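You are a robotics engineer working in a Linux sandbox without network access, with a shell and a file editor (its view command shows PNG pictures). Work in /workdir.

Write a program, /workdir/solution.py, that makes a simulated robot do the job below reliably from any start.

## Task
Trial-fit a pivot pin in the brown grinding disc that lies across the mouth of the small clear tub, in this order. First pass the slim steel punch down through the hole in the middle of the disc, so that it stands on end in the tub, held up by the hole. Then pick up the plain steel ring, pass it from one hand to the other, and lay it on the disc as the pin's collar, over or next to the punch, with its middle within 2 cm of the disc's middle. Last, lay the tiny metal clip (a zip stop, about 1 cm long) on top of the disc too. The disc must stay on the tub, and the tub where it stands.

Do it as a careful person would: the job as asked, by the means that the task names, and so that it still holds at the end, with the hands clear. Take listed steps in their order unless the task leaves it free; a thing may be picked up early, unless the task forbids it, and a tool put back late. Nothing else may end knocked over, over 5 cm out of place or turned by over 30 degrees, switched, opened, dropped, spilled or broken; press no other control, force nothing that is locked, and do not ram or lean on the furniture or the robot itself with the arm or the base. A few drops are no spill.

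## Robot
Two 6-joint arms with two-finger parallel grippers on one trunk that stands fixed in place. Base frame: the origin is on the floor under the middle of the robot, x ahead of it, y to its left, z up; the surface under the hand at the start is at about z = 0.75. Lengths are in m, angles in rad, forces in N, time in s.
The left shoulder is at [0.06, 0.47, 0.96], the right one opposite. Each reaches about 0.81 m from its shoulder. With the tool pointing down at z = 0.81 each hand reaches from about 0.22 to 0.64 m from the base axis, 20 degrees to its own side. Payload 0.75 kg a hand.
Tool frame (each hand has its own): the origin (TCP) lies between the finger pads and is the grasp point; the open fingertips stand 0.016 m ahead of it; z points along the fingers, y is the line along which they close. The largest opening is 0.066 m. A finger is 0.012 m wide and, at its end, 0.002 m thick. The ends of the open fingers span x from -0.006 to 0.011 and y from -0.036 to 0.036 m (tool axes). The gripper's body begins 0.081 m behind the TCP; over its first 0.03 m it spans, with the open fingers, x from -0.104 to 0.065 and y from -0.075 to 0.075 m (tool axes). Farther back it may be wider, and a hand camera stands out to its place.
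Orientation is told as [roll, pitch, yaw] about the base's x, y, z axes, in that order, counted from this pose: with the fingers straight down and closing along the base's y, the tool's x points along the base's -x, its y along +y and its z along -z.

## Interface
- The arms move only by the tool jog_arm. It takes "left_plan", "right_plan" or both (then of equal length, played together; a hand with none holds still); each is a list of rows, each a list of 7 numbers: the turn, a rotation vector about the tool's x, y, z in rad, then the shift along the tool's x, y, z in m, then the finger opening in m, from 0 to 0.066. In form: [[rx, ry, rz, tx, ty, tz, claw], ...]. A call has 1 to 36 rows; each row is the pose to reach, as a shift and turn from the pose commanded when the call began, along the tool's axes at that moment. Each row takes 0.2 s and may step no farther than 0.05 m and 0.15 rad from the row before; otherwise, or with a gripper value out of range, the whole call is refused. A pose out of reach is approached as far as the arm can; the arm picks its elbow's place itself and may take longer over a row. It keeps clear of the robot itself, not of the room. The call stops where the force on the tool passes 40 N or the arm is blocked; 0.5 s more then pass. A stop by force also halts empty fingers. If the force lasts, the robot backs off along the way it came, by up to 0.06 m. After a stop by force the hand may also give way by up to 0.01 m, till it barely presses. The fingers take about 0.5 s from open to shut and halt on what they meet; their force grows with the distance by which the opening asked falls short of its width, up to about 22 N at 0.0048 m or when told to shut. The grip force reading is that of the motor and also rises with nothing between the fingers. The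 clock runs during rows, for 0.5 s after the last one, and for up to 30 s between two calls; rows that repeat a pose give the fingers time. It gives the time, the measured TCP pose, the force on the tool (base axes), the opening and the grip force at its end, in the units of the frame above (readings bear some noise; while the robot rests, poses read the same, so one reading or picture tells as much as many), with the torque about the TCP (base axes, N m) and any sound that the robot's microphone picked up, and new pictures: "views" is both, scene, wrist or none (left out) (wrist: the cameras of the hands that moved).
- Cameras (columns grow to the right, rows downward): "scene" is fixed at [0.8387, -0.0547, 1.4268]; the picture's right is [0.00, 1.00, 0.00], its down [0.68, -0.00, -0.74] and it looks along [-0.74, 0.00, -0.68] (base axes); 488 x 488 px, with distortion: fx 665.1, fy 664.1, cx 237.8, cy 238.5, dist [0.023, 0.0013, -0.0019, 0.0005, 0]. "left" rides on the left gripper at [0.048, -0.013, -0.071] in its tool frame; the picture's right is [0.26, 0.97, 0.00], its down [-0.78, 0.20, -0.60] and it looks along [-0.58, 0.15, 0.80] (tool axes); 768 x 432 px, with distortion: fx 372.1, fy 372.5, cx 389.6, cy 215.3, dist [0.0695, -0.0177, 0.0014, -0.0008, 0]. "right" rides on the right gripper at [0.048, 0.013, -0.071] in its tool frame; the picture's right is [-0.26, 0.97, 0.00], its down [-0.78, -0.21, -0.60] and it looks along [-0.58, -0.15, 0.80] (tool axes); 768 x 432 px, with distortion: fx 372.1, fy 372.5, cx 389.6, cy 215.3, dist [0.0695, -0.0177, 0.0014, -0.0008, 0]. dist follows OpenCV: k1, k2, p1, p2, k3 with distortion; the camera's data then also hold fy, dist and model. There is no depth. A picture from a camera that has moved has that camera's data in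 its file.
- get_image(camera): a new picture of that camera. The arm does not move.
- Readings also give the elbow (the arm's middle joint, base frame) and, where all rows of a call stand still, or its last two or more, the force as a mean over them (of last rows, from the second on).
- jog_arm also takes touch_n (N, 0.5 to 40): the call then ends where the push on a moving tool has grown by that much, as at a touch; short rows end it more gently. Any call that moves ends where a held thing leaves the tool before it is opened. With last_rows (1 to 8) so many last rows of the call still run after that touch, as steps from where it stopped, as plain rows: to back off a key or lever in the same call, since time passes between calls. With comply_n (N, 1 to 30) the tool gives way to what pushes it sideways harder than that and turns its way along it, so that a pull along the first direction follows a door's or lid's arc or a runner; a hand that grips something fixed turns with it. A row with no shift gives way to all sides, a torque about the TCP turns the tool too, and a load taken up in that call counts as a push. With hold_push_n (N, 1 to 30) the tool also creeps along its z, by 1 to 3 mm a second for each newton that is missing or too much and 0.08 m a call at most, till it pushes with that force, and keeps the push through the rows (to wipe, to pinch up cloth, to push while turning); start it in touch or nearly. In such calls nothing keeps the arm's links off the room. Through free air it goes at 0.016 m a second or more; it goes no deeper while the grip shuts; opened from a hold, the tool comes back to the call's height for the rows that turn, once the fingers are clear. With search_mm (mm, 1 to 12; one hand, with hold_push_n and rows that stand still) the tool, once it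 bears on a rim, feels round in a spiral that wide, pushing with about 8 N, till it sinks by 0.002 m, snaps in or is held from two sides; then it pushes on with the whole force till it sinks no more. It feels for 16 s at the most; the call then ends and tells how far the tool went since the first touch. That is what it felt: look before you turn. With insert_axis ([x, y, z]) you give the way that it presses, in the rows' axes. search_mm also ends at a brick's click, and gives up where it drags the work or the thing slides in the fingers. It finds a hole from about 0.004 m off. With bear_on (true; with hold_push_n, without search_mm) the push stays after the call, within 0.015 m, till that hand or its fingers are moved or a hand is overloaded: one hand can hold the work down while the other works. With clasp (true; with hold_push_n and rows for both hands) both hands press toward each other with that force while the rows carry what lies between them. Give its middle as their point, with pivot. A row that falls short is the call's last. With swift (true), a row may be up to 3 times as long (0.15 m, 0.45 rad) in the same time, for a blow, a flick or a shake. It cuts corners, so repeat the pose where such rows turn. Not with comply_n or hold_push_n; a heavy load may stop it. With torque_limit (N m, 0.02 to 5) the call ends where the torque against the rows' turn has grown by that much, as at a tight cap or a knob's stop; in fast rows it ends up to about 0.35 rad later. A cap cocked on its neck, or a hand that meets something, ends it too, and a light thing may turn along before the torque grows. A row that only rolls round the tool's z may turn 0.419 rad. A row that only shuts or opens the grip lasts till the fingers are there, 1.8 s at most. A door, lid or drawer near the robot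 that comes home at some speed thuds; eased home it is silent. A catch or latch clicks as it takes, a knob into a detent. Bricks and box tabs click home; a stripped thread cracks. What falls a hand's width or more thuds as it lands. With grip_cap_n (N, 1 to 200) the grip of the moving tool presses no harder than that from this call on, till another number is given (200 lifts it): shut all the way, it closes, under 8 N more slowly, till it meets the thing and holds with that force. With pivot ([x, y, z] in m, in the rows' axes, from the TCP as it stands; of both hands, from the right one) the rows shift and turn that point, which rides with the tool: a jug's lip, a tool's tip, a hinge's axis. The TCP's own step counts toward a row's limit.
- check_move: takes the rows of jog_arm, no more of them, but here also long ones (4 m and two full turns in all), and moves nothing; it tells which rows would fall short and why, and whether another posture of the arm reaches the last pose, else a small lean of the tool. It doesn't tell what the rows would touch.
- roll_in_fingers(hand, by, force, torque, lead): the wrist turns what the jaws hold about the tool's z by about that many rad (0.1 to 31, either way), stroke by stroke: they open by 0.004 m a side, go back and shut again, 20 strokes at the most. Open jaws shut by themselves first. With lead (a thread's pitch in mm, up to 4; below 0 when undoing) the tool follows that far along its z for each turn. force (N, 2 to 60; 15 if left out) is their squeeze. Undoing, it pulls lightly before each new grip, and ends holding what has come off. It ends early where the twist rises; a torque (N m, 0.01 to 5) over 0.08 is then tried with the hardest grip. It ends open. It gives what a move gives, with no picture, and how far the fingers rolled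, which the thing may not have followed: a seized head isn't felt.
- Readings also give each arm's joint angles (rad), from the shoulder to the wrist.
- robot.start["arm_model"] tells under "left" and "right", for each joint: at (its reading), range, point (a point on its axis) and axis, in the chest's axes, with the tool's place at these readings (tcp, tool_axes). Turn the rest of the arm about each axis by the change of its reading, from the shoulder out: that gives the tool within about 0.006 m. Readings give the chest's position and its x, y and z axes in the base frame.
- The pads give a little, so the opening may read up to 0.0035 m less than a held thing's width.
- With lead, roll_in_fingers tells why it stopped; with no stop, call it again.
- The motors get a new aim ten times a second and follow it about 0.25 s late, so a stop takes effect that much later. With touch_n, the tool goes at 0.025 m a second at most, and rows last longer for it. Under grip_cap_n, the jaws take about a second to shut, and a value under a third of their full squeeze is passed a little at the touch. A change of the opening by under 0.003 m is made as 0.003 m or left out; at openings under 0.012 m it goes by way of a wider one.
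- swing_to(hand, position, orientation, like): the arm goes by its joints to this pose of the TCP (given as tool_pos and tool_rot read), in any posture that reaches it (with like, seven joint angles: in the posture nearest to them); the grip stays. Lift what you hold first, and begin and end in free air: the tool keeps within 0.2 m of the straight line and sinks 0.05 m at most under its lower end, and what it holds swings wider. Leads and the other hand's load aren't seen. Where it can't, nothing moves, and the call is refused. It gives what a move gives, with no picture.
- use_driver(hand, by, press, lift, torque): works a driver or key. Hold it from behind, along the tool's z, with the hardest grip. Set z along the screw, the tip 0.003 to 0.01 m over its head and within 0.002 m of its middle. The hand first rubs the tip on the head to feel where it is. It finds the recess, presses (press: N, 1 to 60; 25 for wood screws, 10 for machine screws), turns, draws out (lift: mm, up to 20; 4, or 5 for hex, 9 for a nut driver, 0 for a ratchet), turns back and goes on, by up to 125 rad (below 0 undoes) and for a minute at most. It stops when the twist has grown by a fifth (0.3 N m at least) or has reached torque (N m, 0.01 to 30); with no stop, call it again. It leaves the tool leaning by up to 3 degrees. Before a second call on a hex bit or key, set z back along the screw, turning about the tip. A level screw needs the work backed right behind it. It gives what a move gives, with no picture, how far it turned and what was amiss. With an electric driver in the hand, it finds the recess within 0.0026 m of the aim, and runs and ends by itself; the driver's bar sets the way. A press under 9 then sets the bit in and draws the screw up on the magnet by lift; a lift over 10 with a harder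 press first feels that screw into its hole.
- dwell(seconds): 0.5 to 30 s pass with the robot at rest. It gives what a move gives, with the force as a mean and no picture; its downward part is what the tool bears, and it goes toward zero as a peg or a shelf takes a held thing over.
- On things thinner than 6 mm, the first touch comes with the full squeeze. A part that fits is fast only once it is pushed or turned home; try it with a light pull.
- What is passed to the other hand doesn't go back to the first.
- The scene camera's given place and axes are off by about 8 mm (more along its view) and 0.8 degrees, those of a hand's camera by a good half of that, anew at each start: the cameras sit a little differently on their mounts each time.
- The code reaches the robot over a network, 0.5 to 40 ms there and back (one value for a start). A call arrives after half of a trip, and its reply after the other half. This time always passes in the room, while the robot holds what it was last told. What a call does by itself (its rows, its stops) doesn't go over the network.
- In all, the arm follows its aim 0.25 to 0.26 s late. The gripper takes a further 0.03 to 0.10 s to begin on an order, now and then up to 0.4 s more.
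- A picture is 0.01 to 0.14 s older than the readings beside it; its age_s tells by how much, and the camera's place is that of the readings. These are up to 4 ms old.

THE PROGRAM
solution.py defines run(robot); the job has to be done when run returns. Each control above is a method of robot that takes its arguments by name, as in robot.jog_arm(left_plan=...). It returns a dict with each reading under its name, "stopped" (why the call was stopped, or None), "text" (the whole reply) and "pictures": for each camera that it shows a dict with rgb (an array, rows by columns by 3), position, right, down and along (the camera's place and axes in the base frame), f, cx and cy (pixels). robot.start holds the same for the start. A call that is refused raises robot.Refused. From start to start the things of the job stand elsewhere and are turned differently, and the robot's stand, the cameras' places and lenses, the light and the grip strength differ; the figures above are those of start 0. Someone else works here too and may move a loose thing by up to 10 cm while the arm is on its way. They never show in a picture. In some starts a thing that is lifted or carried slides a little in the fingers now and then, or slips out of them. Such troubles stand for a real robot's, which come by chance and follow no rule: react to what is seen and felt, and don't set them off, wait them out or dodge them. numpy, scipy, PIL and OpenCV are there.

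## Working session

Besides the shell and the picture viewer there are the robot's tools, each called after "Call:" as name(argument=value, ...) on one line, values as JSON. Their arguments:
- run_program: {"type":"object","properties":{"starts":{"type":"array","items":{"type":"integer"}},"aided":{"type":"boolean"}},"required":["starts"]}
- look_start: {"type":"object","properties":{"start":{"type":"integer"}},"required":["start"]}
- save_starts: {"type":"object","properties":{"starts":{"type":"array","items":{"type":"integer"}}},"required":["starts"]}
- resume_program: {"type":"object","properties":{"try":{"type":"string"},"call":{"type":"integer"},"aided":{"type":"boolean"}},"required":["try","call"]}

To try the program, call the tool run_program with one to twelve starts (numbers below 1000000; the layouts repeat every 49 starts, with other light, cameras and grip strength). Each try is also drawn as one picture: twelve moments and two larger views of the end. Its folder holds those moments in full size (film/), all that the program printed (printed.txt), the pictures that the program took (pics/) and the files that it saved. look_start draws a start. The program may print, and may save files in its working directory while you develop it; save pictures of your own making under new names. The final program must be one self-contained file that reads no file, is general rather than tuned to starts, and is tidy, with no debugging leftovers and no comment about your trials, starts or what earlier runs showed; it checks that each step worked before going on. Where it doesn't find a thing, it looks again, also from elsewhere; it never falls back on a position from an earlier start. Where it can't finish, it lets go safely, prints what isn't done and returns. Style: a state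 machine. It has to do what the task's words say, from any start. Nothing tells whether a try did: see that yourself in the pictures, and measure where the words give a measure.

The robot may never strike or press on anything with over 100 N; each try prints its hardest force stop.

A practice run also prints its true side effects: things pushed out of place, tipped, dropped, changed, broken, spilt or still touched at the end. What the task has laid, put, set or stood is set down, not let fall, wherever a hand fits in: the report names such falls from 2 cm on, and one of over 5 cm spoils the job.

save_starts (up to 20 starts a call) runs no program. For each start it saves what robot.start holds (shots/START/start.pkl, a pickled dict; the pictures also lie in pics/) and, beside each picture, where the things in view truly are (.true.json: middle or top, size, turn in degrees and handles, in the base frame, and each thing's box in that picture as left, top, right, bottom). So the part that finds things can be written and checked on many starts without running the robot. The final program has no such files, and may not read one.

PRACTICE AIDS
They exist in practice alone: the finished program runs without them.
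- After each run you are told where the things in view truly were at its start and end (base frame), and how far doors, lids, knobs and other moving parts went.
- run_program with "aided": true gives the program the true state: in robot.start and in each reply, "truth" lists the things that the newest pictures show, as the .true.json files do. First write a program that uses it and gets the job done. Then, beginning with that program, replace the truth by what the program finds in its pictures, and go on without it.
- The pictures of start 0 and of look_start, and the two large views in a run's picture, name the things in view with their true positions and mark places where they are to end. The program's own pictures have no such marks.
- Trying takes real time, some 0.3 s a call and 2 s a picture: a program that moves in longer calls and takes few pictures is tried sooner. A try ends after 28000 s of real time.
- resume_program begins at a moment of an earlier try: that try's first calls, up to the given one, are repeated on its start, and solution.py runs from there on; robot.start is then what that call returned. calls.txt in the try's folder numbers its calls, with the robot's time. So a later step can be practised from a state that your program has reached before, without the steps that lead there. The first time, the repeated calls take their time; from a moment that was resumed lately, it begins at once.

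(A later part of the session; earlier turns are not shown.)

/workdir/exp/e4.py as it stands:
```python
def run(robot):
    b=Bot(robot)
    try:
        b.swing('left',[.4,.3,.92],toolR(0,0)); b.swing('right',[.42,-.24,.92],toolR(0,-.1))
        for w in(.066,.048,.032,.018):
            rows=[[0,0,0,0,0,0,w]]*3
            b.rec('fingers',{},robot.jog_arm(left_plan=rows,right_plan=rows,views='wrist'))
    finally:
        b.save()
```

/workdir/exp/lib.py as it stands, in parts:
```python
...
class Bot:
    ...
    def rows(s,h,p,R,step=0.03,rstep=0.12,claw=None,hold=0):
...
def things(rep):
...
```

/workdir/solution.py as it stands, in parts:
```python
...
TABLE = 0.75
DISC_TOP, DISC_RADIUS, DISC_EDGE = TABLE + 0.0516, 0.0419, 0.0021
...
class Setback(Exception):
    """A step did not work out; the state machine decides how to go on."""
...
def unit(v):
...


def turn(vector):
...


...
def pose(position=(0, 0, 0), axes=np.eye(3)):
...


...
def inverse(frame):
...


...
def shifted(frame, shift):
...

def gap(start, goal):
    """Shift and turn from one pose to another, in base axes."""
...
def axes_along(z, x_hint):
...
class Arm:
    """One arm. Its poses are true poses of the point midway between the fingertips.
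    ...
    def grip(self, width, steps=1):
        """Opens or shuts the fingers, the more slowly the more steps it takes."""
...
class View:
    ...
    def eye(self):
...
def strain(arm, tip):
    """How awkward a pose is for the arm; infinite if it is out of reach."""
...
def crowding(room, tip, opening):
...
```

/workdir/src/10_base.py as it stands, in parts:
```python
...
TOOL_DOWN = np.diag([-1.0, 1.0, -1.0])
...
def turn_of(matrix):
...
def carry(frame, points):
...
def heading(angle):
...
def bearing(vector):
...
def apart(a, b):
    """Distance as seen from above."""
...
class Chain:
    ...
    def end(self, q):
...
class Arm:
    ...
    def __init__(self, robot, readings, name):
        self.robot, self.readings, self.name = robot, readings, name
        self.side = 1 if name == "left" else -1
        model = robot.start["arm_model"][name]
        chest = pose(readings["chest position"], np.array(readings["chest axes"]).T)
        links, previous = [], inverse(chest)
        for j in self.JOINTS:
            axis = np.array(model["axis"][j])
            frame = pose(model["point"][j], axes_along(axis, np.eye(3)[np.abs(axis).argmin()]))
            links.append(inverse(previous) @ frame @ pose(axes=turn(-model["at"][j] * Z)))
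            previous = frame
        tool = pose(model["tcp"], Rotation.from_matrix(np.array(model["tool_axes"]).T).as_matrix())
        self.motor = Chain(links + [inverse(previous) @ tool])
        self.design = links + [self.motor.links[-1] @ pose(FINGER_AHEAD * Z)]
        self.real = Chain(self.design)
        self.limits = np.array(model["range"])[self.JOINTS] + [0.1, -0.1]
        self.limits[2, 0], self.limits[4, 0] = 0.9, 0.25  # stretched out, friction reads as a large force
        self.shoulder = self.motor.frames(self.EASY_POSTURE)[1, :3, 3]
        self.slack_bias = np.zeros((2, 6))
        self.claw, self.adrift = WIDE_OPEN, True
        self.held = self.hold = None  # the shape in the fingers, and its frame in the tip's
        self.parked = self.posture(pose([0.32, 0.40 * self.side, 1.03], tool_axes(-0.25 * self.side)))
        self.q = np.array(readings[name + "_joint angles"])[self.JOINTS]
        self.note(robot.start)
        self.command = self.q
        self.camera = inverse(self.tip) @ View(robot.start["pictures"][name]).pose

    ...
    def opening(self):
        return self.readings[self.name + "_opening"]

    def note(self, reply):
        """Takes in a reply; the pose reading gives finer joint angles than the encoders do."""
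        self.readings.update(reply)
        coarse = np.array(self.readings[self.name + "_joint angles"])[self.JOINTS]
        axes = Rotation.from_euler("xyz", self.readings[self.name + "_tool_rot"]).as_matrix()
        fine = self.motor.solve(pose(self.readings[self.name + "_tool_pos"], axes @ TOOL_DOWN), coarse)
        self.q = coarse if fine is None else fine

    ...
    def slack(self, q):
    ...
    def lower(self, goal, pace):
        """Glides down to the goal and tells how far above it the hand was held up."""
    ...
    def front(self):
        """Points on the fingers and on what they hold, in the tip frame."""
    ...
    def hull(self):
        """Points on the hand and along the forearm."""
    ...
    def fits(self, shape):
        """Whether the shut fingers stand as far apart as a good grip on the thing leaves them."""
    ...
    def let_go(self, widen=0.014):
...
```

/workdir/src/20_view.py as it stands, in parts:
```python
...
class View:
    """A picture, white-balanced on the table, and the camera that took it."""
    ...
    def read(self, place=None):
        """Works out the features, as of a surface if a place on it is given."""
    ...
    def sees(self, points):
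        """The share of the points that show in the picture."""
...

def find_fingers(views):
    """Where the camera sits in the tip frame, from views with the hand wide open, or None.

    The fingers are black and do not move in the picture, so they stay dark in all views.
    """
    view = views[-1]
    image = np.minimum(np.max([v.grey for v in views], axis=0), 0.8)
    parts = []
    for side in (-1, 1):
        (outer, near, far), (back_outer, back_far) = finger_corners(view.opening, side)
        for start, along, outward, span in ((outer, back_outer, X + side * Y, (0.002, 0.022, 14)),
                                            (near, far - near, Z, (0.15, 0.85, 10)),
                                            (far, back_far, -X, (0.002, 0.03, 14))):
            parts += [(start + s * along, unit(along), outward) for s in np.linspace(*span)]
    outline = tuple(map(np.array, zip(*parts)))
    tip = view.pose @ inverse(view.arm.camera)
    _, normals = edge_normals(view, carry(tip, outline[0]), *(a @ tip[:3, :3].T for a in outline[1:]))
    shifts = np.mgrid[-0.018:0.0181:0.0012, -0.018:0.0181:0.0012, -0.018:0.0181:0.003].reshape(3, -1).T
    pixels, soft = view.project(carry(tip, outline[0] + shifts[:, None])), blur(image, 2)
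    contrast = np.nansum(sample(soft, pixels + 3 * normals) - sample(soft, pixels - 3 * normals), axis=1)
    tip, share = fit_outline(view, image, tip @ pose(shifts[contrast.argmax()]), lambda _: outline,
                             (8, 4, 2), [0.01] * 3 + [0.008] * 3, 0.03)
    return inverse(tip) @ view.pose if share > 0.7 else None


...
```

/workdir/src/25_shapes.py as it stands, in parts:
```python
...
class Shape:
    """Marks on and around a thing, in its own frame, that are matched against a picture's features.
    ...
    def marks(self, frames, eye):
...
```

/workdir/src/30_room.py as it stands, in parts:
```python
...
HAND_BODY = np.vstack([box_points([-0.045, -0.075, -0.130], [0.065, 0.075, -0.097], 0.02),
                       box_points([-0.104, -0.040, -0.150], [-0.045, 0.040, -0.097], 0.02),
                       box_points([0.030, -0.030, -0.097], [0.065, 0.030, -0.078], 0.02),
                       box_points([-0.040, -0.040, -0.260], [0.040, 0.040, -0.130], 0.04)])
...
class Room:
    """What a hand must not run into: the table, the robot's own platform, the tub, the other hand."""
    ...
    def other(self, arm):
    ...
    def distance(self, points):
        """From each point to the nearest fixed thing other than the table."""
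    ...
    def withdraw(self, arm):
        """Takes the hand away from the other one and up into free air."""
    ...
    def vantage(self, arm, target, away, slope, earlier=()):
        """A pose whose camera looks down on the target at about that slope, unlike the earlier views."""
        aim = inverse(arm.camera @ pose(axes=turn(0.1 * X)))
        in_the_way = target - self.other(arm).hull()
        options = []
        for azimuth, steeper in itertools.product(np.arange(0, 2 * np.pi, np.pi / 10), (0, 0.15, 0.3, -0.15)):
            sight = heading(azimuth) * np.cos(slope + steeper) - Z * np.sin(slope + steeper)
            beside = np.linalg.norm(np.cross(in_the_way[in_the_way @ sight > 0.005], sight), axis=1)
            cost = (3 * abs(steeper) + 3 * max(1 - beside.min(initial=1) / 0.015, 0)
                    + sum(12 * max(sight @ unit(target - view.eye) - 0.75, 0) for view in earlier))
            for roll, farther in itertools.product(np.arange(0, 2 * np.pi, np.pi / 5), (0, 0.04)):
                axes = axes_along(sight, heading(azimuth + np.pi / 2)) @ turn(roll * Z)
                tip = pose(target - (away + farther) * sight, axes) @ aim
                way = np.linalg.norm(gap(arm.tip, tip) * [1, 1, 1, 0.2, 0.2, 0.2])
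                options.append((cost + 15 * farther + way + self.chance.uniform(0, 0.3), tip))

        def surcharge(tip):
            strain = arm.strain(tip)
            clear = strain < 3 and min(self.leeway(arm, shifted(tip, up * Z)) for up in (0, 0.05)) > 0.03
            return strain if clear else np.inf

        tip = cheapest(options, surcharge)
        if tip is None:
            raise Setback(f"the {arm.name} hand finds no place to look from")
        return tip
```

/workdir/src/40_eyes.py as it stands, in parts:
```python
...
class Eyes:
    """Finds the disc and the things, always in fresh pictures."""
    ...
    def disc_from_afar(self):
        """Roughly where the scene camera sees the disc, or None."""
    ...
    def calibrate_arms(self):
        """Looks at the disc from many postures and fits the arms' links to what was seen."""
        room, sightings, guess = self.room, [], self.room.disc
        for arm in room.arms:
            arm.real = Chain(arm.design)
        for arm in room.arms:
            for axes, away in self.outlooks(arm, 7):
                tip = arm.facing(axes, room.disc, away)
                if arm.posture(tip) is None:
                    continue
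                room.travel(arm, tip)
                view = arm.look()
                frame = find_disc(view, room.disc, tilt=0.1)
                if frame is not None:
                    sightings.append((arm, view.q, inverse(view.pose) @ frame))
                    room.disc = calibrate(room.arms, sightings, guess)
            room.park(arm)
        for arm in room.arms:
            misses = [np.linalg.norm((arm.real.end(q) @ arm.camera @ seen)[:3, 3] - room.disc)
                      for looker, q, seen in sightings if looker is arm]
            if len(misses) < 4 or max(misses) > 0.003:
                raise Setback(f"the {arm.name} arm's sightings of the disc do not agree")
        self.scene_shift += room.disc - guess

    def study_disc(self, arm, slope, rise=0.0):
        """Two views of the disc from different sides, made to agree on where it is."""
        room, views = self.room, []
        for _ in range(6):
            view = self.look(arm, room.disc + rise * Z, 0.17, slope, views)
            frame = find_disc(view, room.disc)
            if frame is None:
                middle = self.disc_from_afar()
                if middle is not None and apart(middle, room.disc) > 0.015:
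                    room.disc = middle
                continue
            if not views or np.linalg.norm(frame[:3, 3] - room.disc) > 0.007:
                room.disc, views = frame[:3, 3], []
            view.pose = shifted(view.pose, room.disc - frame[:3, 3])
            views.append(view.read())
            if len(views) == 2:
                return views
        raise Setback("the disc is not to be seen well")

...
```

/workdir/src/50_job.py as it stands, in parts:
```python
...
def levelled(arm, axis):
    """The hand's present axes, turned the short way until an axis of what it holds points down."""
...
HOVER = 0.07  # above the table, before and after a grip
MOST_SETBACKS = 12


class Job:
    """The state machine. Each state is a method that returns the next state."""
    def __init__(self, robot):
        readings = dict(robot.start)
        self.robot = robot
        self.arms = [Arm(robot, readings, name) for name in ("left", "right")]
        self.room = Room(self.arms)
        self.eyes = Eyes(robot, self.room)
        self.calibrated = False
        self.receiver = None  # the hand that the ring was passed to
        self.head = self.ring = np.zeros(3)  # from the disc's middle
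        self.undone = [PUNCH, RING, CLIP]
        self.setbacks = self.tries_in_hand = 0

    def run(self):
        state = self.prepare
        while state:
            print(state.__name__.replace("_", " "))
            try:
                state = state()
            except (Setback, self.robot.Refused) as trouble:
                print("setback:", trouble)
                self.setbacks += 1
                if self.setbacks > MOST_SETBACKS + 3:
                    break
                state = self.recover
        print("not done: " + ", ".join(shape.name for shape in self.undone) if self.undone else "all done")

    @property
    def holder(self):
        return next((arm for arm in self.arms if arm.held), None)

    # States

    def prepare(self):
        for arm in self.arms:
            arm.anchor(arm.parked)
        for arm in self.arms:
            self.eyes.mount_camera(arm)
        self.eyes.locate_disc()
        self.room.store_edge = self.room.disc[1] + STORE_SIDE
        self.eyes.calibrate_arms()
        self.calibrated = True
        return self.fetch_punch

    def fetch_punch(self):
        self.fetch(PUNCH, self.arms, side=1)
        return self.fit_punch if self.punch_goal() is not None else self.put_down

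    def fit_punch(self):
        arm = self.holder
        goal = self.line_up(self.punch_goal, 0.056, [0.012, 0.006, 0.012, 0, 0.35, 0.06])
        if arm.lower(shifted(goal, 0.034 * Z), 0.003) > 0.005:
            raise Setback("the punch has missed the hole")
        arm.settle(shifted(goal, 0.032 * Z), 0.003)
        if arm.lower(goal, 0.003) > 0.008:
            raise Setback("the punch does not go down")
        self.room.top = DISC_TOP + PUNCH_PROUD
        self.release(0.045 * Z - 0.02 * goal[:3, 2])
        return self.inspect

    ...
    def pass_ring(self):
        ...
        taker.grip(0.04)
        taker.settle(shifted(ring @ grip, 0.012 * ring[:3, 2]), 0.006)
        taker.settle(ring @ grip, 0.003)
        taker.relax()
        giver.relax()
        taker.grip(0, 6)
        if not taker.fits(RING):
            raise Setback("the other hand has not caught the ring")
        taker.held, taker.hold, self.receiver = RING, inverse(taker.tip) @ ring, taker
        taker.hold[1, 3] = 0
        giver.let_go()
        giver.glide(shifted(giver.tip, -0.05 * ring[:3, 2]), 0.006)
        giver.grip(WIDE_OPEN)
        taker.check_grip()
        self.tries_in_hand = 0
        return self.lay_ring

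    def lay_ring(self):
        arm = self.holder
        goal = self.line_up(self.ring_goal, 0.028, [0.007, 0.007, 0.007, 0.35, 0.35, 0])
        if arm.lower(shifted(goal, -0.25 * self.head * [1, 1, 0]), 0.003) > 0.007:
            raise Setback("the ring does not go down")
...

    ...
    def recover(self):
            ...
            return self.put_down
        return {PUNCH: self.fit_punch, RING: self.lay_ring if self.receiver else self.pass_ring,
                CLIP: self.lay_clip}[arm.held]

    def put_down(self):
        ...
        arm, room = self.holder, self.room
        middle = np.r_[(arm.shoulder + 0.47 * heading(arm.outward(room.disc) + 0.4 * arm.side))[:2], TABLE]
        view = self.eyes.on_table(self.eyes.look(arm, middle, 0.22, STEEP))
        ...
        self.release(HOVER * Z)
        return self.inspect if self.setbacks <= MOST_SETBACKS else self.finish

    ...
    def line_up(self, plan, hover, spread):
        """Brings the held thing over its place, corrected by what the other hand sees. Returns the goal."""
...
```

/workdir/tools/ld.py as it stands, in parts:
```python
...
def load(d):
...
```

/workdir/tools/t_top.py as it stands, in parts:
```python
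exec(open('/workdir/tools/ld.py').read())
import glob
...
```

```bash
            self.room.park(arm)

    # Steps that the states share

    def fetch(self, shape, arms, side):
        """Finds a thing, makes sure from just above it that it still lies there, and picks it up."""
        room, eyes, unsure = self.room, self.eyes, None
        for _ in range(5):
            frame = eyes.search(shape, side)
            arm, tip, opening = self.best_grasp(shape, frame, arms)
            room.travel(arm, shifted(tip, (TABLE + HOVER + 0.005 - min(tip[2, 3], DISC_TOP - 0.02)) * Z))
            view, disc = arm.look(), room.disc
            if frame[2, 3] < DISC_TOP - 0.01:
                eyes.on_table(view)
            seen, score = shape.refine([view.read(frame[:3, 3])], frame, [0.006, 0.006, 0, 0, 0, 0.1], 1500, 0.03)
            if score > FAINT and room.disc is disc:
                tip, frame = shifted(tip, seen[:3, 3] - frame[:3, 3]), seen
                break
            if unsure is not None and apart(unsure, frame[:3, 3]) < 0.005:
                break
            unsure = frame[:3, 3]
        else:
            raise Setback(f"the {shape.name} does not stay in view")
        eyes.doubts.append(frame[:3, 3])
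        arm.grip(opening)
        arm.settle(shifted(tip, 0.009 * Z), 0.008)
        for depth in (0.0025, 0.005):
            if arm.lower(shifted(tip, -depth * Z), 0.002) > 0.0012:
                break
        if arm.tip[2, 3] > tip[2, 3] + 0.0055:
            raise Setback("the fingers have come down on something")
        arm.relax()
        arm.grip(0, 6)
        if not arm.fits(shape):
            raise Setback(f"the fingers have not caught the {shape.name}: they read {arm.opening:.4f} m")
        arm.held, arm.hold = shape, inverse(arm.tip) @ pose(frame[:3, 3], turn(bearing(tip[:3, 0]) * Z))
        arm.hold[1, 3] = 0
        if shape is RING:
            arm.hold = arm.hold @ pose(axes=turn(np.pi * X))
        eyes.doubts.clear()
        self.tries_in_hand = 0
        room.withdraw(arm)
        arm.check_grip()

    def best_grasp(self, shape, frame, arms):
        def surcharge(choice):
            arm, tip, opening = choice
            return arm.strain(tip, shifted(tip, HOVER * Z)) + self.room.crowding(tip, opening)

        choice = cheapest([(cost, (arm, tip, opening)) for cost, tip, opening in grasps(shape, frame)
                           for arm in arms], surcharge)
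        if choice is None:
            raise Setback(f"no hand can get at the {shape.name}")
        return choice

    def release(self, retreat, widen=0.014):
        arm = self.holder
        self.eyes.last_seen[arm.held] = arm.tip[:3, 3]
        arm.let_go(widen)
        arm.glide(shifted(arm.tip, retreat), 0.005, free=False)
        self.room.withdraw(arm)

    def line_up(self, plan, hover, spread):
        """Brings the held thing over its place, corrected by what the other hand sees. Returns the goal."""
        arm, room = self.holder, self.room
        for _ in range(3):
            goal = plan()
            if goal is None:
                break
            room.travel(arm, shifted(goal, (hover + 0.015) * Z), 0.02)
            arm.settle(shifted(goal, hover * Z), 0.005, within=0.002)
            views = self.eyes.study_disc(room.other(arm), LOW, 0.03)
            arm.check_grip()
            frame, score = arm.held.refine(views, arm.tip @ arm.hold, spread, 8000, trust=0.04)
            if score < 0.15:
                raise Setback(f"the {arm.held.name} does not show in the hand")
            arm.hold = inverse(arm.tip) @ frame
            if arm.held is RING:
                head = self.eyes.punch_head(views)
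                self.head = self.head if head is None else head
            goal = plan(turns=[0.0])
            if goal is not None and np.linalg.norm(gap(arm.tip, shifted(goal, hover * Z)) * [1, 1, 1, .06, .06, .06]) < 0.018:
                arm.settle(shifted(goal, hover * Z), 0.005)
                arm.settle(shifted(goal, (hover - 0.007) * Z), 0.003)
                return goal
        raise Setback(f"the {arm.held.name} cannot be lined up as it is held")

    def punch_goal(self, turns=np.arange(-np.pi, np.pi, 0.1)):
        """The pose that holds the punch upright in the hole, its tip just above the tub's floor, or None."""
        arm, options = self.holder, []
        middle = self.room.disc + (PUNCH_PROUD + 0.005 - PUNCH_LENGTH / 2) * Z
        for yaw in turns:
            axes = turn(yaw * Z) @ levelled(arm, X)
            tip = pose(middle - axes @ arm.hold[:3, 3], axes)
            lacking = self.room.disc[2] + 0.005 - carry(tip, finger_points(0.022))[:, 2].min()
            if lacking < 0.01:
                options.append((0.05 * abs(yaw), shifted(tip, max(lacking, 0) * Z)))
        return cheapest(options, lambda tip: arm.strain(tip, shifted(tip, 0.07 * Z)) + self.room.crowding(tip))

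    def ring_goal(self, turns=np.arange(-np.pi, np.pi, 0.2)):
        """The pose that holds the ring about level round the punch's head, just above the bush, or None."""
        arm, options = self.holder, []
        place = self.room.disc + [*self.head[:2], BUSH_RISE + 0.001]
        outward = np.cross(heading(arm.outward(place)), Z)
        for yaw, lean in itertools.product(turns, (0, 0.1, 0.2, 0.3)):
            axes = turn(lean * outward) @ turn(yaw * Z) @ levelled(arm, Z * np.sign(arm.hold[2, 2]))
            options.append((0.05 * abs(yaw) + 5 * lean, resting(arm, axes, place)))
        return cheapest(options, lambda tip: arm.strain(tip, shifted(tip, 0.045 * Z)) + self.room.crowding(tip))

    def clip_goal(self):
        """The pose that holds the clip just above the disc, clear of the ring and the punch."""
        arm, room, options = self.holder, self.room, []
        flat, outward = levelled(arm, -Z), np.cross(heading(arm.outward(room.disc)), Z)
        angles = np.arange(-np.pi, np.pi, np.pi / 6)
        for where, yaw, lean in itertools.product(heading(angles), angles, (0, 0.15, 0.3)):
            tip = resting(arm, turn(lean * outward) @ turn(yaw * Z) @ flat, room.disc + 0.029 * where + 0.001 * Z)
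            options.append((2 * lean + 0.05 * abs(yaw) + 40 * (0.02 + where @ self.ring), tip))
        goal = cheapest(options, lambda tip: room.crowding(tip, arm.opening + 0.008) + arm.strain(
            tip, shifted(tip, 0.04 * Z), arm.facing(tip[:3, :3], room.disc, 0.17)))
        if goal is None:
            raise Setback("the clip cannot be laid as it is held")
        return goal

    def meeting(self, giver, taker):
        """Where the ring is offered, and the taker's tip pose in the ring's frame.

        The hands meet face to face with their fingers crossed, low, and where the taker could
        pick the ring up again. The taker comes at the slant with which it will reach over the disc.
        """
        room = self.room
        lean = cheapest([(2 * lean, lean) for lean in np.radians(np.arange(0, 40, 4))],
                        lambda lean: taker.strain(pose(room.disc, tool_axes(taker.outward(room.disc), lean))))
        if lean is None:
            raise Setback(f"the {taker.name} hand cannot reach the disc")
        options = []
        for x, y, z, yaw, pitch, roll in room.chance.uniform([0.28, -0.2, 0.87, -0.9, -0.4, -np.pi],
                                                             [0.55, 0.2, 0.95, 0.9, 0.4, np.pi], (1500, 6)):
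            ring = pose([x, y, z], tool_axes(yaw - giver.side * np.pi / 2, np.pi / 2 + pitch, roll))
            cost = (10 * (z - 0.87) + 10 * max(0.1 - apart([x, y], room.disc), 0)
                    + 10 * max(apart([x, y], taker.shoulder) - 0.6, 0))
            for way in (1, -1):
                grip = pose(axes=turn(np.pi * X) @ turn(way * np.pi / 2 * Z) @ turn(-lean * Y)) @ pose(0.007 * Z)
                options.append((cost, (ring @ inverse(giver.hold), grip)))

        def surcharge(choice):
            offer, grip = choice
            ring = offer @ giver.hold
            tips = [ring @ grip, shifted(ring @ grip @ pose(0.025 * X), 0.06 * ring[:3, 2])]
            points = np.vstack([carry(tip, np.vstack([HAND_BODY, finger_points(0.04)])) for tip in tips + [offer]])
            if min(room.distance(points).min(), points[:, 2].min() - TABLE) < 0.025:
                return np.inf
            return giver.strain(offer) + taker.strain(*tips)

        choice = cheapest(options, surcharge)
        if choice is None:
            raise Setback("the hands find no place to meet")
        return choice


def run(robot):
    Job(robot).run()
E
python3 - <<'E'
s=open('/workdir/src/10_base.py').read()
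s=s.replace('''    def let_go(self):
        self.held = None
        self.grip(min(self.opening + 0.014, WIDE_OPEN))''','''    def let_go(self, widen=0.014):
        self.held = None
        self.grip(min(self.opening + widen, WIDE_OPEN))''')
s=s.replace('''RING_RADIUS, RING_WIRE =''','''PUNCH_PROUD = 0.0165  # how far the standing punch rises above the disc
RING_RADIUS, RING_WIRE =''')
open('/workdir/src/10_base.py','w').write(s)
E
```

```text
(no output)
```

```bash
cd /workdir && python3 - <<'E'
s=open('src/50_job.py').read()
def rep(a,b,n=1):
    global s
    assert s.count(a)>=1,a
    s=s.replace(a,b)
rep('''MOST_SETBACKS = 12
''','''MOST_STATES = 48
''')
rep('''        self.setbacks = self.tries_in_hand = 0
''','''        self.tries_in_hand = 0
''')
a=s.index('    def run(self):'); b=s.index('    @property\n    def holder')
s=s[:a]+'''    def run(self):
        state = self.prepare
        for _ in range(MOST_STATES):
            state = self.step(state)
            if state is None:
                break
        else:
            for state in (self.recover, self.put_down) * 2 + (self.recover, self.finish):
                if self.holder or state != self.put_down:
                    self.step(state)
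        print("not done: " + ", ".join(shape.name for shape in self.undone) if self.undone else "all done")

    def step(self, state):
        print(state.__name__.replace("_", " "))
        try:
            return state()
        except (Setback, self.robot.Refused) as trouble:
            print("setback:", trouble)
            return self.recover

'''+s[b:]
rep('''self.line_up(self.punch_goal, 0.056, [''','''self.line_up(self.punch_goal, (0.056, 0.049), [''')
rep('''self.line_up(self.ring_goal, 0.028, [''','''self.line_up(self.ring_goal, (0.028, 0.009), [''')
rep('''arm.lower(shifted(goal, -0.25 * self.head * [1, 1, 0]), 0.003) > 0.007''','''arm.lower(goal, 0.002) > 0.006''')
rep('''    def line_up(self, plan, hover, spread):
        """Brings the held thing over its place, corrected by what the other hand sees. Returns the goal."""
        arm, room = self.holder, self.room
''','''    def line_up(self, plan, heights, spread):
        """Brings the held thing close over its place, corrected by what the other hand sees. Returns the goal."""
        arm, room, (hover, close) = self.holder, self.room, heights
''')
rep('shifted(goal, (hover - 0.007) * Z), 0.003)','shifted(goal, close * Z), 0.003)')
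a=s.index('        for arm in self.arms:\n            if arm.held and arm.opening < 0.001'); b=s.index('        return {PUNCH: self.fit_punch')
s=s[:a]+'''        for arm in self.arms:
            if arm.held:
                arm.grip(0, 3)
                if arm.opening < 0.001:
                    self.eyes.last_seen[arm.held], arm.held = arm.tip[:3, 3], None
            if not arm.held and arm.claw == 0:
                arm.let_go()
        for arm in sorted(self.arms, key=lambda arm: arm is self.holder):
            self.room.withdraw(arm)
        arm = self.holder
        if arm is None:
            return self.inspect if self.calibrated else self.prepare
        self.tries_in_hand += 1
        if not arm.fits(arm.held) or self.tries_in_hand > 1:
            return self.put_down
'''+s[b:]
rep('return self.inspect if self.setbacks <= MOST_SETBACKS else self.finish','return self.inspect')
rep('+ 0.4 * arm.side','+ 0.33 * arm.side')
rep('shifted(tip, (TABLE + HOVER + 0.005 - min(tip[2, 3], DISC_TOP - 0.02)) * Z))','shifted(tip, HOVER * Z))')
rep('''        arm.held, arm.hold = shape, inverse(arm.tip) @ pose(frame[:3, 3], turn(bearing(tip[:3, 0]) * Z))
        arm.hold[1, 3] = 0
        if shape is RING:
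            arm.hold = arm.hold @ pose(axes=turn(np.pi * X))
''','''        along = tip[:3, 0] if tip[:3, 0] @ frame[:3, 0] > 0 else -tip[:3, 0]  # the fingers square it up
        arm.held, arm.hold = shape, inverse(arm.tip) @ pose(frame[:3, 3], axes_along(-Z, along))
        arm.hold[1, 3] = 0
''')
rep('''flat, outward = levelled(arm, -Z)''','''flat, outward = levelled(arm, Z)''')
rep('levelled(arm, Z * np.sign(arm.hold[2, 2]))','levelled(arm, Z)')
rep('''inverse(taker.tip) @ ring, taker
''','''inverse(taker.tip) @ ring @ pose(axes=turn(np.pi * X)), taker
''')
open('src/50_job.py','w').write(s)

s=open('src/40_eyes.py').read()
rep('''        self.scene_shift += room.disc - guess
''','''        middle = self.disc_from_afar()
        if middle is not None:
            if apart(middle, guess) > 0.008:
                raise Setback("the tub has been moved")
            self.scene_shift += room.disc - middle
''')
open('src/40_eyes.py','w').write(s)
E
cat > src/dev.py <<'E'


import pickle as _pickle, traceback as _tb, time as _time, sys as _sys, builtins as _bi
np.set_printoptions(suppress=True, linewidth=200, precision=2)
def mm(v): return np.round(np.asarray(v) * 1e3, 1)
def twist_text(t): return f'{mm(t[:3])} {np.round(np.degrees(t[3:]), 1)}'
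TRUE = {'punch': 'steel punch', 'head of the punch': 'steel punch', 'ring': 'steel ring', 'clip': 'zip stop'}
class Recorder:
    def __init__(s, robot):
        s._r = robot; s.start = robot.start; s.Refused = robot.Refused; s.log = []; s.truth = {}; s.marks = []; s.t = 0
        s._truth(robot.start); s.f = open('trace.txt', 'w'); s.last_truth = {}
    def _truth(s, r):
        if r.get('truth'):
            s.last_truth = {t['name']: t for t in r['truth']}
            for n, t in s.last_truth.items():
                old = s.truth.get(n)
                if old and n != 'lid' and hasattr(s, 'f') and np.linalg.norm(np.subtract(old['centre'], t['centre'])) > 0.0015 and t['centre'][2] < .81:
                    s.say('TRUTH', n, old['centre'], '->', t['centre'], t.get('yaw'), t.get('tilt'))
            s.truth.update(s.last_truth)
    def say(s, *a): _bi.print(f'{len(s.log):3d} {s.t:5.0f}', *a, file=s.f, flush=True)
    def __getattr__(s, name):
        def call(**kw):
            try: r = getattr(s._r, name)(**kw)
            except s.Refused as e:
                s.log.append((name, kw, str(e))); raise
            s.log.append((name, kw, r)); s.t = r.get('time', s.t); s._truth(r)
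            return r
        return call
    def save(s): _pickle.dump(dict(start=s.start, log=s.log, marks=s.marks), open('log.pkl', 'wb'))
REC = None
def print(*a):
    REC.say('==', *a)
    if 'setback' in a[0] or 'done' in a[0]: _bi.print(f'[{len(REC.log)}]', *a)
def _callers():
    f, out = _sys._getframe(2), []
    while f:
        n = f.f_code.co_name
        if n == 'step': break
        if n[0] not in '<_' and n != 'look': out.append(n)
        f = f.f_back
    return out[::-1]
_look = Arm.look
def _marked_look(self):
    v = _look(self)
    REC.marks.append(dict(call=len(REC.log) - 1, arm=self.name, pose=v.pose, tip=self.tip, q=v.q, opening=v.opening, hold=self.hold,
                          truth=dict(REC.last_truth), tag='/'.join(_callers())))
    return v
Arm.look = _marked_look
_refine = Shape.refine
def _traced_refine(self, views, frame, spread, count, trust=0.0):
    f, s = _refine(self, views, frame, spread, count, trust)
    c = _callers()
    if 'candidates' not in c and (c[-1] != 'confirm' or s > .3):
        t = REC.truth.get(TRUE[self.name])
        REC.say(' ', c[-1], self.name, '%.2f' % s, 'at', mm(f[:3, 3]), 'moved', twist_text(gap(np.eye(4), inverse(frame) @ f)), '' if t is None else f"err {mm(f[:3, 3] - t['centre'])}")
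    return f, s
Shape.refine = _traced_refine
_cand = Shape.candidates
def _traced_cand(self, view, middle, half, count):
    r = _cand(self, view, middle, half, count); t = REC.truth.get(TRUE[self.name])
    if _callers()[-1] in ('search', 'put_down'):
        REC.say('  cands', self.name, mm(middle[:2]), [f"{s:.2f}{'*' if t and apart(f[:3, 3], t['centre']) < .012 else ''}" for f, s in r])
    return r
Shape.candidates = _traced_cand
_find_disc = find_disc
def find_disc(view, near, tilt=0.02):
    f = _find_disc(view, near, tilt); c = _callers()[-1]
    if c != 'on_table' and (c != 'calibrate_arms' or f is None) or (c == 'on_table' and f is not None and apart(f[:3, 3], near) > .005):
        t = REC.truth.get('grinding disc')
        REC.say('  disc', c, view.arm.name, None if f is None else (mm(f[:3, 3] - near), '' if t is None else mm(f[:3, 3] - np.r_[t['centre'][:2], DISC_TOP])), 'slope %.2f' % np.arcsin(-unit(near - view.eye)[2]))
    return f
_settle, _lower, _grip, _best = Arm.settle, Arm.lower, Arm.grip, Job.best_grasp
def _traced_settle(self, goal, *a, **k):
    _settle(self, goal, *a, **k); REC.say('  settle', self.name, twist_text(gap(goal, self.tip)), 'q', self.q)
def _traced_lower(self, goal, *a, **k):
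    r = _lower(self, goal, *a, **k); REC.say('  lower', self.name, twist_text(gap(goal, self.tip)), self.readings[self.name + '_wrist_force']); return r
def _traced_grip(self, width, *a, **k):
    before = self.tip; _grip(self, width, *a, **k)
    if width == 0: REC.say('  shut', self.name, mm(self.opening), 'tip', mm(self.tip[:3, 3]), 'drift', mm(gap(before, self.tip)[:3]))
def _traced_best(self, shape, frame, arms):
    arm, tip, o = _best(self, shape, frame, arms); REC.say('  grasp', arm.name, 'z', tip[:3, 2], 'x', tip[:3, 0], 'open', o, 'strain %.2f crowd %.2f' % (arm.strain(tip), self.room.crowding(tip, o))); return arm, tip, o
Arm.settle, Arm.lower, Arm.grip, Job.best_grasp = _traced_settle, _traced_lower, _traced_grip, _traced_best
def run(robot):
    global REC
    REC = Recorder(robot); t0 = _time.process_time()
    try: Job(REC).run()
    except Exception: _tb.print_exc(); REC.say(_tb.format_exc())
    finally:
        _bi.print('calls', len(REC.log), 'looks', len(REC.marks), 'time', REC.t, 'cpu %.0f' % (_time.process_time() - t0)); REC.save()
E
cat > tools/mk.sh <<'E'
#!/bin/bash
# mk.sh dev|final
cd /workdir; if [ "$1" = final ]; then cat src/[0-9]*.py > solution.py; else cat src/[0-9]*.py src/dev.py > solution.py; fi; python3 -c "import ast;ast.parse(open('solution.py').read())"; wc -l solution.py
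E
chmod +x tools/mk.sh; tools/mk.sh dev; df -h /workdir | tail -1; du -sh runs
```

```text
1651 solution.py
/dev/vda        252G  2.3G   79G   3% /
754M	runs
```

```bash
cd /workdir && ls shots/0 shots/0/pics | head -20; cat > tools/mock.py <<'E'
"""Kinematic dry run of the planners, perception stubbed. usage: mock.py starts..."""
exec(open('/workdir/tools/ld.py').read())
import json,glob,traceback
def truth(n):
    T={}
    for f in glob.glob(f'/workdir/shots/{n}/**/*.true.json',recursive=True):
        j=json.load(open(f))
        for t in (j if isinstance(j,list) else j.get('things',[])): T.setdefault(t['name'],t)
    return T
class Mock:
    class Refused(Exception): pass
    def __init__(s,n,jitter):
        s.start=pickle.load(open(f'/workdir/shots/{n}/start.pkl','rb')); s.r={k:v for k,v in s.start.items()}; s.time=0; s.calls=0; s.looks=0
        T=truth(n); s.disc=np.r_[T['grinding disc']['centre'][:2],DISC_TOP]
        s.things={sh:pose(np.r_[T[nm]['centre'][:2],TABLE+sh.height],turn(np.radians(T[nm]['yaw']+180)*Z)) for sh,nm in((PUNCH,'steel punch'),(RING,'steel ring'),(CLIP,'zip stop'))}
        rng=np.random.default_rng(n+1000*jitter)
        if jitter:
            for sh in s.things:
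                while 1:
                    f=shifted(s.things[sh],rng.uniform(.03,.1)*heading(rng.uniform(0,6.3))); f[:3,:3]=turn(rng.uniform(0,6.3)*Z)
                    if apart(f[:3,3],s.disc)>(.1 if sh is PUNCH else .075) and f[0,3]>.26 and f[1,3]>s.disc[1]-.3 and min(apart(f[:3,3],[.06,y]) for y in(.47,-.47))<.7: break
                s.things[sh]=f
        s.on=set(); s.minlee=1
    def put(s,arm,q):
        e=arm.motor.end(q); s.r[arm.name+'_joint angles']=np.insert(q,2,0); s.r[arm.name+'_tool_pos']=e[:3,3]; s.r[arm.name+'_tool_rot']=Rotation.from_matrix(e[:3,:3]@TOOL_DOWN).as_euler('xyz')
    def swing_to(s,hand,position,orientation,like):
        s.put(s.job.arms[hand=='right'],np.delete(like,2)); return dict(s.r,stopped=None)
    def jog_arm(s,**k):
        (n,rows),=k.items(); arm=s.job.arms[n=='right_plan']; s.time+=.5+.2*len(rows); s.calls+=1
        assert len(rows)<=36
        p=np.zeros(6)
        for r in rows:
            assert np.linalg.norm(np.array(r[3:6])-p[3:])<.05 and np.linalg.norm(turn_of(turn(r[:3])@turn(p[:3]).T))<.15,(r,p); p=np.array(r[:6])
        sl=arm.slack(arm.q); q=arm.q; q=np.clip(q,arm.command+sl[0],arm.command+sl[1]); sl=arm.slack(q); q=np.clip(q,arm.command+sl[0],arm.command+sl[1]); arm.slack_bias*=0
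        s.put(arm,q); w=rows[-1][6]
        if w==0: w={PUNCH:.0068,RING:.0212,CLIP:.004}[s.cur]
        s.r[arm.name+'_opening']=w
        return dict(s.r,stopped=None)
    def get_image(s,camera): s.looks+=1; return dict(s.r,stopped=None)
def install(M):
    Shape.refine=lambda self,views,frame,*a,**k:(frame,1.)
    View.read=lambda self,*a:self
    Shape.candidates=lambda self,view,middle,half,count:[(f,1.) for sh,f in M.things.items() if sh is self and apart(f[:3,3],middle)<half*1.1+.01 and view.sees(f[:3,3])>0]
    globals()['find_fingers']=lambda views:views[-1].arm.camera
    globals()['find_disc']=lambda view,near,tilt=0:pose(M.disc)
    Eyes.disc_from_afar=lambda self:M.disc.copy()
    Eyes.punch_head=lambda self,views:np.array([.003,.003,.0165]) if PUNCH in M.on else None
    Eyes.on_disc=lambda self,sh,views:pose(M.disc) if sh in M.on else None
_fetch,_release,_best=Job.fetch,Job.release,Job.best_grasp
def fetch(self,shape,*a,**k): self.robot.cur=shape; _fetch(self,shape,*a,**k)
def release(self,*a):
    M=self.robot; arm=self.holder; f=arm.tip@arm.hold
    if apart(f[:3,3],M.disc)<.04: M.on.add(arm.held)
    else: M.things[arm.held]=pose(np.r_[f[:2,3],TABLE+arm.held.height],turn(bearing(f[:3,0])*Z))
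    M.out.append(f'{arm.name[0]}:{arm.strain(arm.tip):.1f}'); _release(self,*a)
def best(self,shape,frame,arms):
    arm,tip,o=_best(self,shape,frame,arms); self.robot.out.append(f'[{shape.name} {arm.name[0]} lean {np.degrees(np.arccos(-tip[2,2])):.0f} s{arm.strain(tip):.1f} c{self.room.crowding(tip,o):.1f}]'); return arm,tip,o
Job.fetch,Job.release,Job.best_grasp=fetch,release,best
import builtins
for a in sys.argv[1:]:
    n,j=(list(map(int,a.split(':')))+[0])[:2]; M=Mock(n,j); install(M); M.out=[]; t0=time.time()
    def print(*a):
        if 'setback' in a[0] or 'done' in a[0] or 'put' in a[0]: M.out.append(' '.join(map(str,a)))
    try: M.job=Job(M); M.job.run()
    except Exception: traceback.print_exc()
    builtins.print(a,' '.join(M.out)[:600],f'| t {M.time:.0f} calls {M.calls} looks {M.looks} cpu {time.time()-t0:.0f}',flush=True)
E
time python3 tools/mock.py 0
```

```text
shots/0:
pics
start.pkl

shots/0/pics:
000_left.json
000_left.png
000_left.true.json
000_right.json
000_right.png
000_right.true.json
000_scene.json
000_scene.png
000_scene.true.json
0 [punch l lean 20 s0.0 c0.0] l:0.0 [ring l lean 0 s0.0 c0.0] setback: the left hand finds no place to look from setback: the left hand finds no place to look from put down r:0.0 [ring r lean 0 s0.0 c0.0] setback: the left hand finds no place to look from setback: the left hand finds no place to look from put down r:0.0 [ring r lean 0 s0.0 c0.0] setback: the left hand finds no place to look from setback: the left hand finds no place to look from put down r:0.0 [ring r lean 0 s0.0 c0.0] setback: the left hand finds no place to look from setback: the left hand finds no place to look from put down  | t 904 calls 319 looks 87 cpu 50
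real	0m50.701s
user	0m50.529s
sys	0m0.251s
```

```bash
cd /workdir && cat > /tmp/dbg.py <<'E'
import sys
src=open('/workdir/tools/mock.py').read().replace("import builtins","""import builtins
_v=Room.vantage
def v(self,arm,target,away,slope,earlier=()):
    try: return _v(self,arm,target,away,slope,earlier)
    except Setback:
        o=self.other(arm); builtins.print('other tip',o.tip,target)
        aim=inverse(arm.camera @ pose(axes=turn(0.1 * X)))
        for far in (0,.04,.08):
          R=[]
          for az in np.arange(0,6.28,.314):
            sight = heading(az) * np.cos(slope) - Z * np.sin(slope)
            for roll in np.arange(0,6.28,.628):
                tip=pose(target-(away+far)*sight,axes_along(sight, heading(az + np.pi / 2)) @ turn(roll * Z))@aim
                s=arm.strain(tip)
                if s<3:
                    P=carry(tip,np.vstack([HAND_BODY,arm.front()]))
                    R.append([az,roll,s,self.distance(P).min()*100,cdist(P,o.hull()).min()*100,cdist(P+.05*Z,o.hull()).min()*100,(P[:,2].min()-self.top)*100])
          R=np.array(R); builtins.print(far,len(R)); builtins.print(R[np.argsort(-np.minimum(R[:,4]-1.5,R[:,6]+3))[:8]])
        sys.exit()
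Room.vantage=v
""")
exec(src)
E
python3 /tmp/dbg.py 0
```

```text
other tip [[ 0.99 -0.11  0.    0.39]
 [-0.11 -0.99  0.   -0.06]
 [ 0.   -0.   -1.    0.83]
 [ 0.    0.    0.    1.  ]] [ 0.38 -0.06  0.83]
0 65
[[ 4.08  1.88  0.09  4.28  0.84  0.55 -2.44]
 [ 5.02  1.88  0.56  0.05  0.83  0.33 -2.44]
 [ 5.34  1.88  0.17  0.    0.61  0.23 -2.44]
 [ 5.65  1.88  0.03  0.    0.55  0.52 -2.44]
 [ 0.31  4.4   0.04  0.    0.55  0.26 -0.7 ]
 [ 4.4   1.88  0.35  4.28  0.55  0.54 -2.44]
 [ 5.65  4.4   0.9   1.44  0.51  0.29 -0.7 ]
 [ 4.71  0.63  0.18  4.76  0.51  0.1   2.35]]
0.04 66
[[ 5.02  1.88  0.59  0.14  1.72  0.75 -0.52]
 [ 5.65  3.77  0.83  0.    2.4   1.68 -2.9 ]
 [ 4.71  3.77  0.08  7.31  2.05  1.16 -2.9 ]
 [ 4.4   3.77  0.09  7.31  1.81  0.61 -2.9 ]
 [ 5.02  3.77  0.27  7.31  1.99  0.99 -2.9 ]
 [ 5.02  5.65  0.    8.19  1.59  1.92  4.82]
 [ 4.4   1.88  0.28  7.98  1.56  0.69 -0.52]
 [ 5.34  5.02  0.06  7.28  1.55  0.93  3.64]]
0.08 66
[[ 4.4   5.65  0.33 11.75  4.76  4.38  6.74]
 [ 4.71  0.    0.   12.62  4.48  4.32  7.65]
 [ 4.71  5.65  0.   11.75  4.43  4.29  6.74]
 [ 5.02  5.65  0.   11.75  4.42  4.37  6.74]
 [ 0.31  5.65  0.21  6.71  3.8   3.2   6.74]
 [ 4.71  4.4   0.   10.86  3.79  4.3   3.13]
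 [ 5.02  0.    0.   12.29  3.75  3.66  7.65]
 [ 4.71  5.02  0.   11.09  3.72  4.13  5.56]]
```

```bash
cd /workdir && python3 - <<'E'
s=open('src/30_room.py').read()
s=s.replace("np.pi / 5), (0, 0.04)):","np.pi / 5), (0, 0.035, 0.07, 0.11)):").replace("for up in (0, 0.05)) > 0.03","for up in (0, 0.04)) > 0.022")
open('src/30_room.py','w').write(s)
E
(python3 tools/mock.py 0 1 2 3 4 5 6 7 8 9 > /tmp/m0.txt 2>&1 &  python3 tools/mock.py 10 11 12 13 14 15 16 17 18 19 > /tmp/m1.txt 2>&1; wait); cat /tmp/m0.txt /tmp/m1.txt
```

```text
0 [punch l lean 20 s0.0 c0.0] l:0.0 [ring l lean 0 s0.0 c0.0] r:0.0 [clip r lean 0 s0.0 c0.4] r:0.0 all done | t 453 calls 123 looks 46 cpu 23
1 [punch r lean 12 s0.1 c0.1] r:0.0 [ring l lean 4 s0.0 c0.0] setback: there is no clear way for the left arm setback: there is no clear way for the left arm put down r:0.0 [ring r lean 0 s0.0 c0.0] setback: there is no clear way for the left arm setback: there is no clear way for the left arm put down r:0.0 [ring r lean 0 s0.0 c0.0] setback: there is no clear way for the left arm setback: there is no clear way for the left arm put down r:0.0 [ring r lean 0 s0.0 c0.0] setback: there is no clear way for the left arm setback: there is no clear way for the left arm put down r:0.0 [ring r lean 0 s0. | t 883 calls 313 looks 85 cpu 60
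2 [punch l lean 20 s0.0 c0.0] l:0.1 [ring l lean 12 s0.0 c0.0] setback: there is no clear way for the left arm setback: there is no clear way for the left arm put down r:0.0 [ring r lean 8 s0.0 c0.0] setback: there is no clear way for the left arm setback: there is no clear way for the left arm put down r:0.0 [ring r lean 8 s0.0 c0.0] setback: there is no clear way for the left arm setback: there is no clear way for the left arm put down r:0.0 [ring r lean 8 s0.0 c0.0] setback: there is no clear way for the left arm setback: there is no clear way for the left arm put down r:0.0 [ring r lean 8 s0 | t 935 calls 316 looks 85 cpu 63
3 [punch l lean 12 s0.1 c0.1] l:0.1 [ring l lean 0 s0.0 c0.0] setback: there is no clear way for the left arm setback: there is no clear way for the left arm put down r:0.0 [ring r lean 0 s0.0 c0.0] setback: there is no clear way for the left arm setback: there is no clear way for the left arm put down r:0.0 [ring r lean 0 s0.0 c0.0] setback: there is no clear way for the left arm setback: there is no clear way for the left arm put down r:0.0 [ring r lean 0 s0.0 c0.0] setback: there is no clear way for the left arm setback: there is no clear way for the left arm put down r:0.0 [ring r lean 0 s0. | t 865 calls 308 looks 85 cpu 57
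4 [punch l lean 16 s0.2 c0.1] l:0.2 [ring l lean 4 s0.0 c0.0] r:0.0 [clip r lean 0 s0.0 c0.0] r:0.0 all done | t 432 calls 121 looks 45 cpu 21
5 [punch l lean 20 s0.0 c0.0] l:0.0 [ring l lean 0 s0.0 c0.0] setback: there is no clear way for the left arm setback: there is no clear way for the left arm put down r:0.0 [ring r lean 0 s0.0 c0.3] setback: the ring cannot be lined up as it is held setback: the ring cannot be lined up as it is held put down r:0.0 [ring r lean 0 s0.0 c0.0] setback: the ring cannot be lined up as it is held setback: the ring cannot be lined up as it is held put down r:0.0 [ring r lean 0 s0.0 c0.0] setback: the ring cannot be lined up as it is held setback: the ring cannot be lined up as it is held put down r:0.0  | t 900 calls 295 looks 87 cpu 48
6 [punch l lean 12 s0.0 c0.2] l:0.0 [ring l lean 0 s0.0 c0.0] setback: there is no clear way for the left arm setback: there is no clear way for the left arm put down r:0.0 [ring r lean 4 s0.0 c0.0] setback: there is no clear way for the left arm r:0.1 [clip r lean 0 s0.0 c0.3] r:0.0 all done | t 640 calls 181 looks 58 cpu 32
7 [punch l lean 20 s0.3 c0.0] l:0.2 [ring l lean 8 s0.0 c0.0] r:0.2 [clip r lean 8 s0.0 c0.0] r:0.0 all done | t 436 calls 124 looks 45 cpu 21
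8 [punch l lean 20 s0.0 c0.0] l:0.0 [ring l lean 16 s0.0 c0.0] setback: there is no clear way for the left arm setback: there is no clear way for the left arm put down r:0.0 [ring r lean 0 s0.0 c0.0] setback: there is no clear way for the left arm setback: there is no clear way for the left arm put down r:0.0 [ring r lean 0 s0.0 c0.0] setback: there is no clear way for the left arm setback: there is no clear way for the left arm put down r:0.0 [ring r lean 0 s0.0 c0.0] setback: there is no clear way for the left arm setback: there is no clear way for the left arm put down r:0.0 [ring r lean 0 s0 | t 924 calls 319 looks 87 cpu 60
9 [punch l lean 0 s0.0 c0.0] put down l:0.0 [punch l lean 20 s0.0 c0.0] l:0.1 [ring l lean 8 s0.0 c0.0] setback: there is no clear way for the left arm setback: there is no clear way for the left arm put down r:0.0 [ring r lean 0 s0.0 c0.3] r:0.1 [clip r lean 32 s0.1 c0.0] r:0.0 all done | t 632 calls 188 looks 62 cpu 33
10 [punch l lean 0 s0.0 c0.0] put down l:0.0 [punch l lean 20 s0.0 c0.0] setback: there is no clear way for the right arm l:0.0 [ring l lean 4 s0.0 c0.0] setback: there is no clear way for the left arm setback: there is no clear way for the left arm put down r:0.0 [ring r lean 8 s0.0 c0.0] r:0.2 [clip r lean 0 s0.0 c0.0] r:0.0 all done | t 653 calls 195 looks 61 cpu 32
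11 [punch r lean 16 s0.1 c0.5] r:0.0 [ring l lean 12 s0.0 c0.0] setback: there is no clear way for the left arm setback: there is no clear way for the left arm put down setback: there is no clear way for the left arm put down setback: there is no clear way for the left arm put down setback: there is no clear way for the left arm put down setback: there is no clear way for the left arm put down setback: there is no clear way for the left arm put down setback: there is no clear way for the left arm put down setback: there is no clear way for the left arm put down setback: there is no clear way for  | t 363 calls 114 looks 31 cpu 15
12 [punch l lean 20 s0.0 c0.0] l:0.1 [ring l lean 8 s0.0 c0.0] setback: there is no clear way for the left arm setback: there is no clear way for the left arm put down r:0.0 [ring r lean 0 s0.0 c0.0] setback: there is no clear way for the left arm setback: there is no clear way for the left arm put down r:0.0 [ring r lean 0 s0.0 c0.0] setback: there is no clear way for the left arm setback: there is no clear way for the left arm put down r:0.0 [ring r lean 0 s0.0 c0.0] setback: there is no clear way for the left arm setback: there is no clear way for the left arm put down r:0.0 [ring r lean 0 s0. | t 864 calls 309 looks 85 cpu 58
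13 [punch l lean 12 s0.0 c0.0] put down l:0.0 [punch l lean 20 s0.0 c0.0] l:0.0 [ring l lean 32 s0.0 c0.0] r:0.2 [clip r lean 0 s0.0 c0.0] r:0.0 all done | t 520 calls 151 looks 52 cpu 25
14 [punch l lean 16 s0.0 c0.0] l:0.1 [ring l lean 24 s0.0 c0.0] r:0.0 [clip r lean 4 s0.0 c0.0] r:0.0 all done | t 425 calls 120 looks 45 cpu 20
15 [punch l lean 12 s0.2 c0.0] l:0.0 [ring l lean 24 s0.0 c0.0] setback: there is no clear way for the left arm setback: there is no clear way for the left arm put down r:0.0 [ring r lean 0 s0.0 c0.0] setback: there is no clear way for the left arm setback: there is no clear way for the left arm put down r:0.0 [ring r lean 0 s0.0 c0.0] setback: there is no clear way for the left arm setback: there is no clear way for the left arm put down r:0.0 [ring r lean 0 s0.0 c0.0] setback: there is no clear way for the left arm setback: there is no clear way for the left arm put down r:0.0 [ring r lean 0 s0 | t 863 calls 310 looks 85 cpu 57
16 [punch l lean 20 s0.0 c0.0] l:0.0 [ring l lean 0 s0.0 c0.0] setback: there is no clear way for the left arm setback: there is no clear way for the left arm put down r:0.0 [ring r lean 0 s0.0 c0.0] setback: there is no clear way for the left arm setback: there is no clear way for the left arm put down r:0.0 [ring r lean 0 s0.0 c0.0] setback: there is no clear way for the left arm setback: there is no clear way for the left arm put down r:0.0 [ring r lean 0 s0.0 c0.0] setback: there is no clear way for the left arm setback: there is no clear way for the left arm put down r:0.0 [ring r lean 0 s0. | t 861 calls 309 looks 85 cpu 57
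17 [punch l lean 12 s0.0 c0.2] l:0.1 [ring l lean 0 s0.0 c0.0] setback: there is no clear way for the left arm setback: there is no clear way for the left arm put down r:0.0 [ring r lean 0 s0.0 c0.0] setback: there is no clear way for the left arm setback: there is no clear way for the left arm put down r:0.0 [ring r lean 0 s0.0 c0.0] r:0.1 [clip r lean 0 s0.0 c0.4] r:0.0 all done | t 650 calls 195 looks 63 cpu 35
18 [punch l lean 20 s0.1 c0.0] l:0.1 [ring l lean 12 s0.0 c0.0] setback: there is no clear way for the left arm setback: there is no clear way for the left arm put down r:0.0 [ring r lean 0 s0.0 c0.0] setback: there is no clear way for the left arm setback: there is no clear way for the left arm put down r:0.0 [ring r lean 0 s0.0 c0.0] setback: there is no clear way for the left arm setback: there is no clear way for the left arm put down r:0.0 [ring r lean 0 s0.0 c0.0] setback: there is no clear way for the left arm setback: there is no clear way for the left arm put down r:0.0 [ring r lean 0 s0 | t 971 calls 332 looks 91 cpu 60
19 [punch l lean 12 s0.0 c0.1] l:0.1 [ring l lean 4 s0.0 c0.0] setback: there is no clear way for the left arm r:0.0 [clip r lean 4 s0.0 c0.4] r:0.0 all done | t 460 calls 126 looks 46 cpu 21
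```

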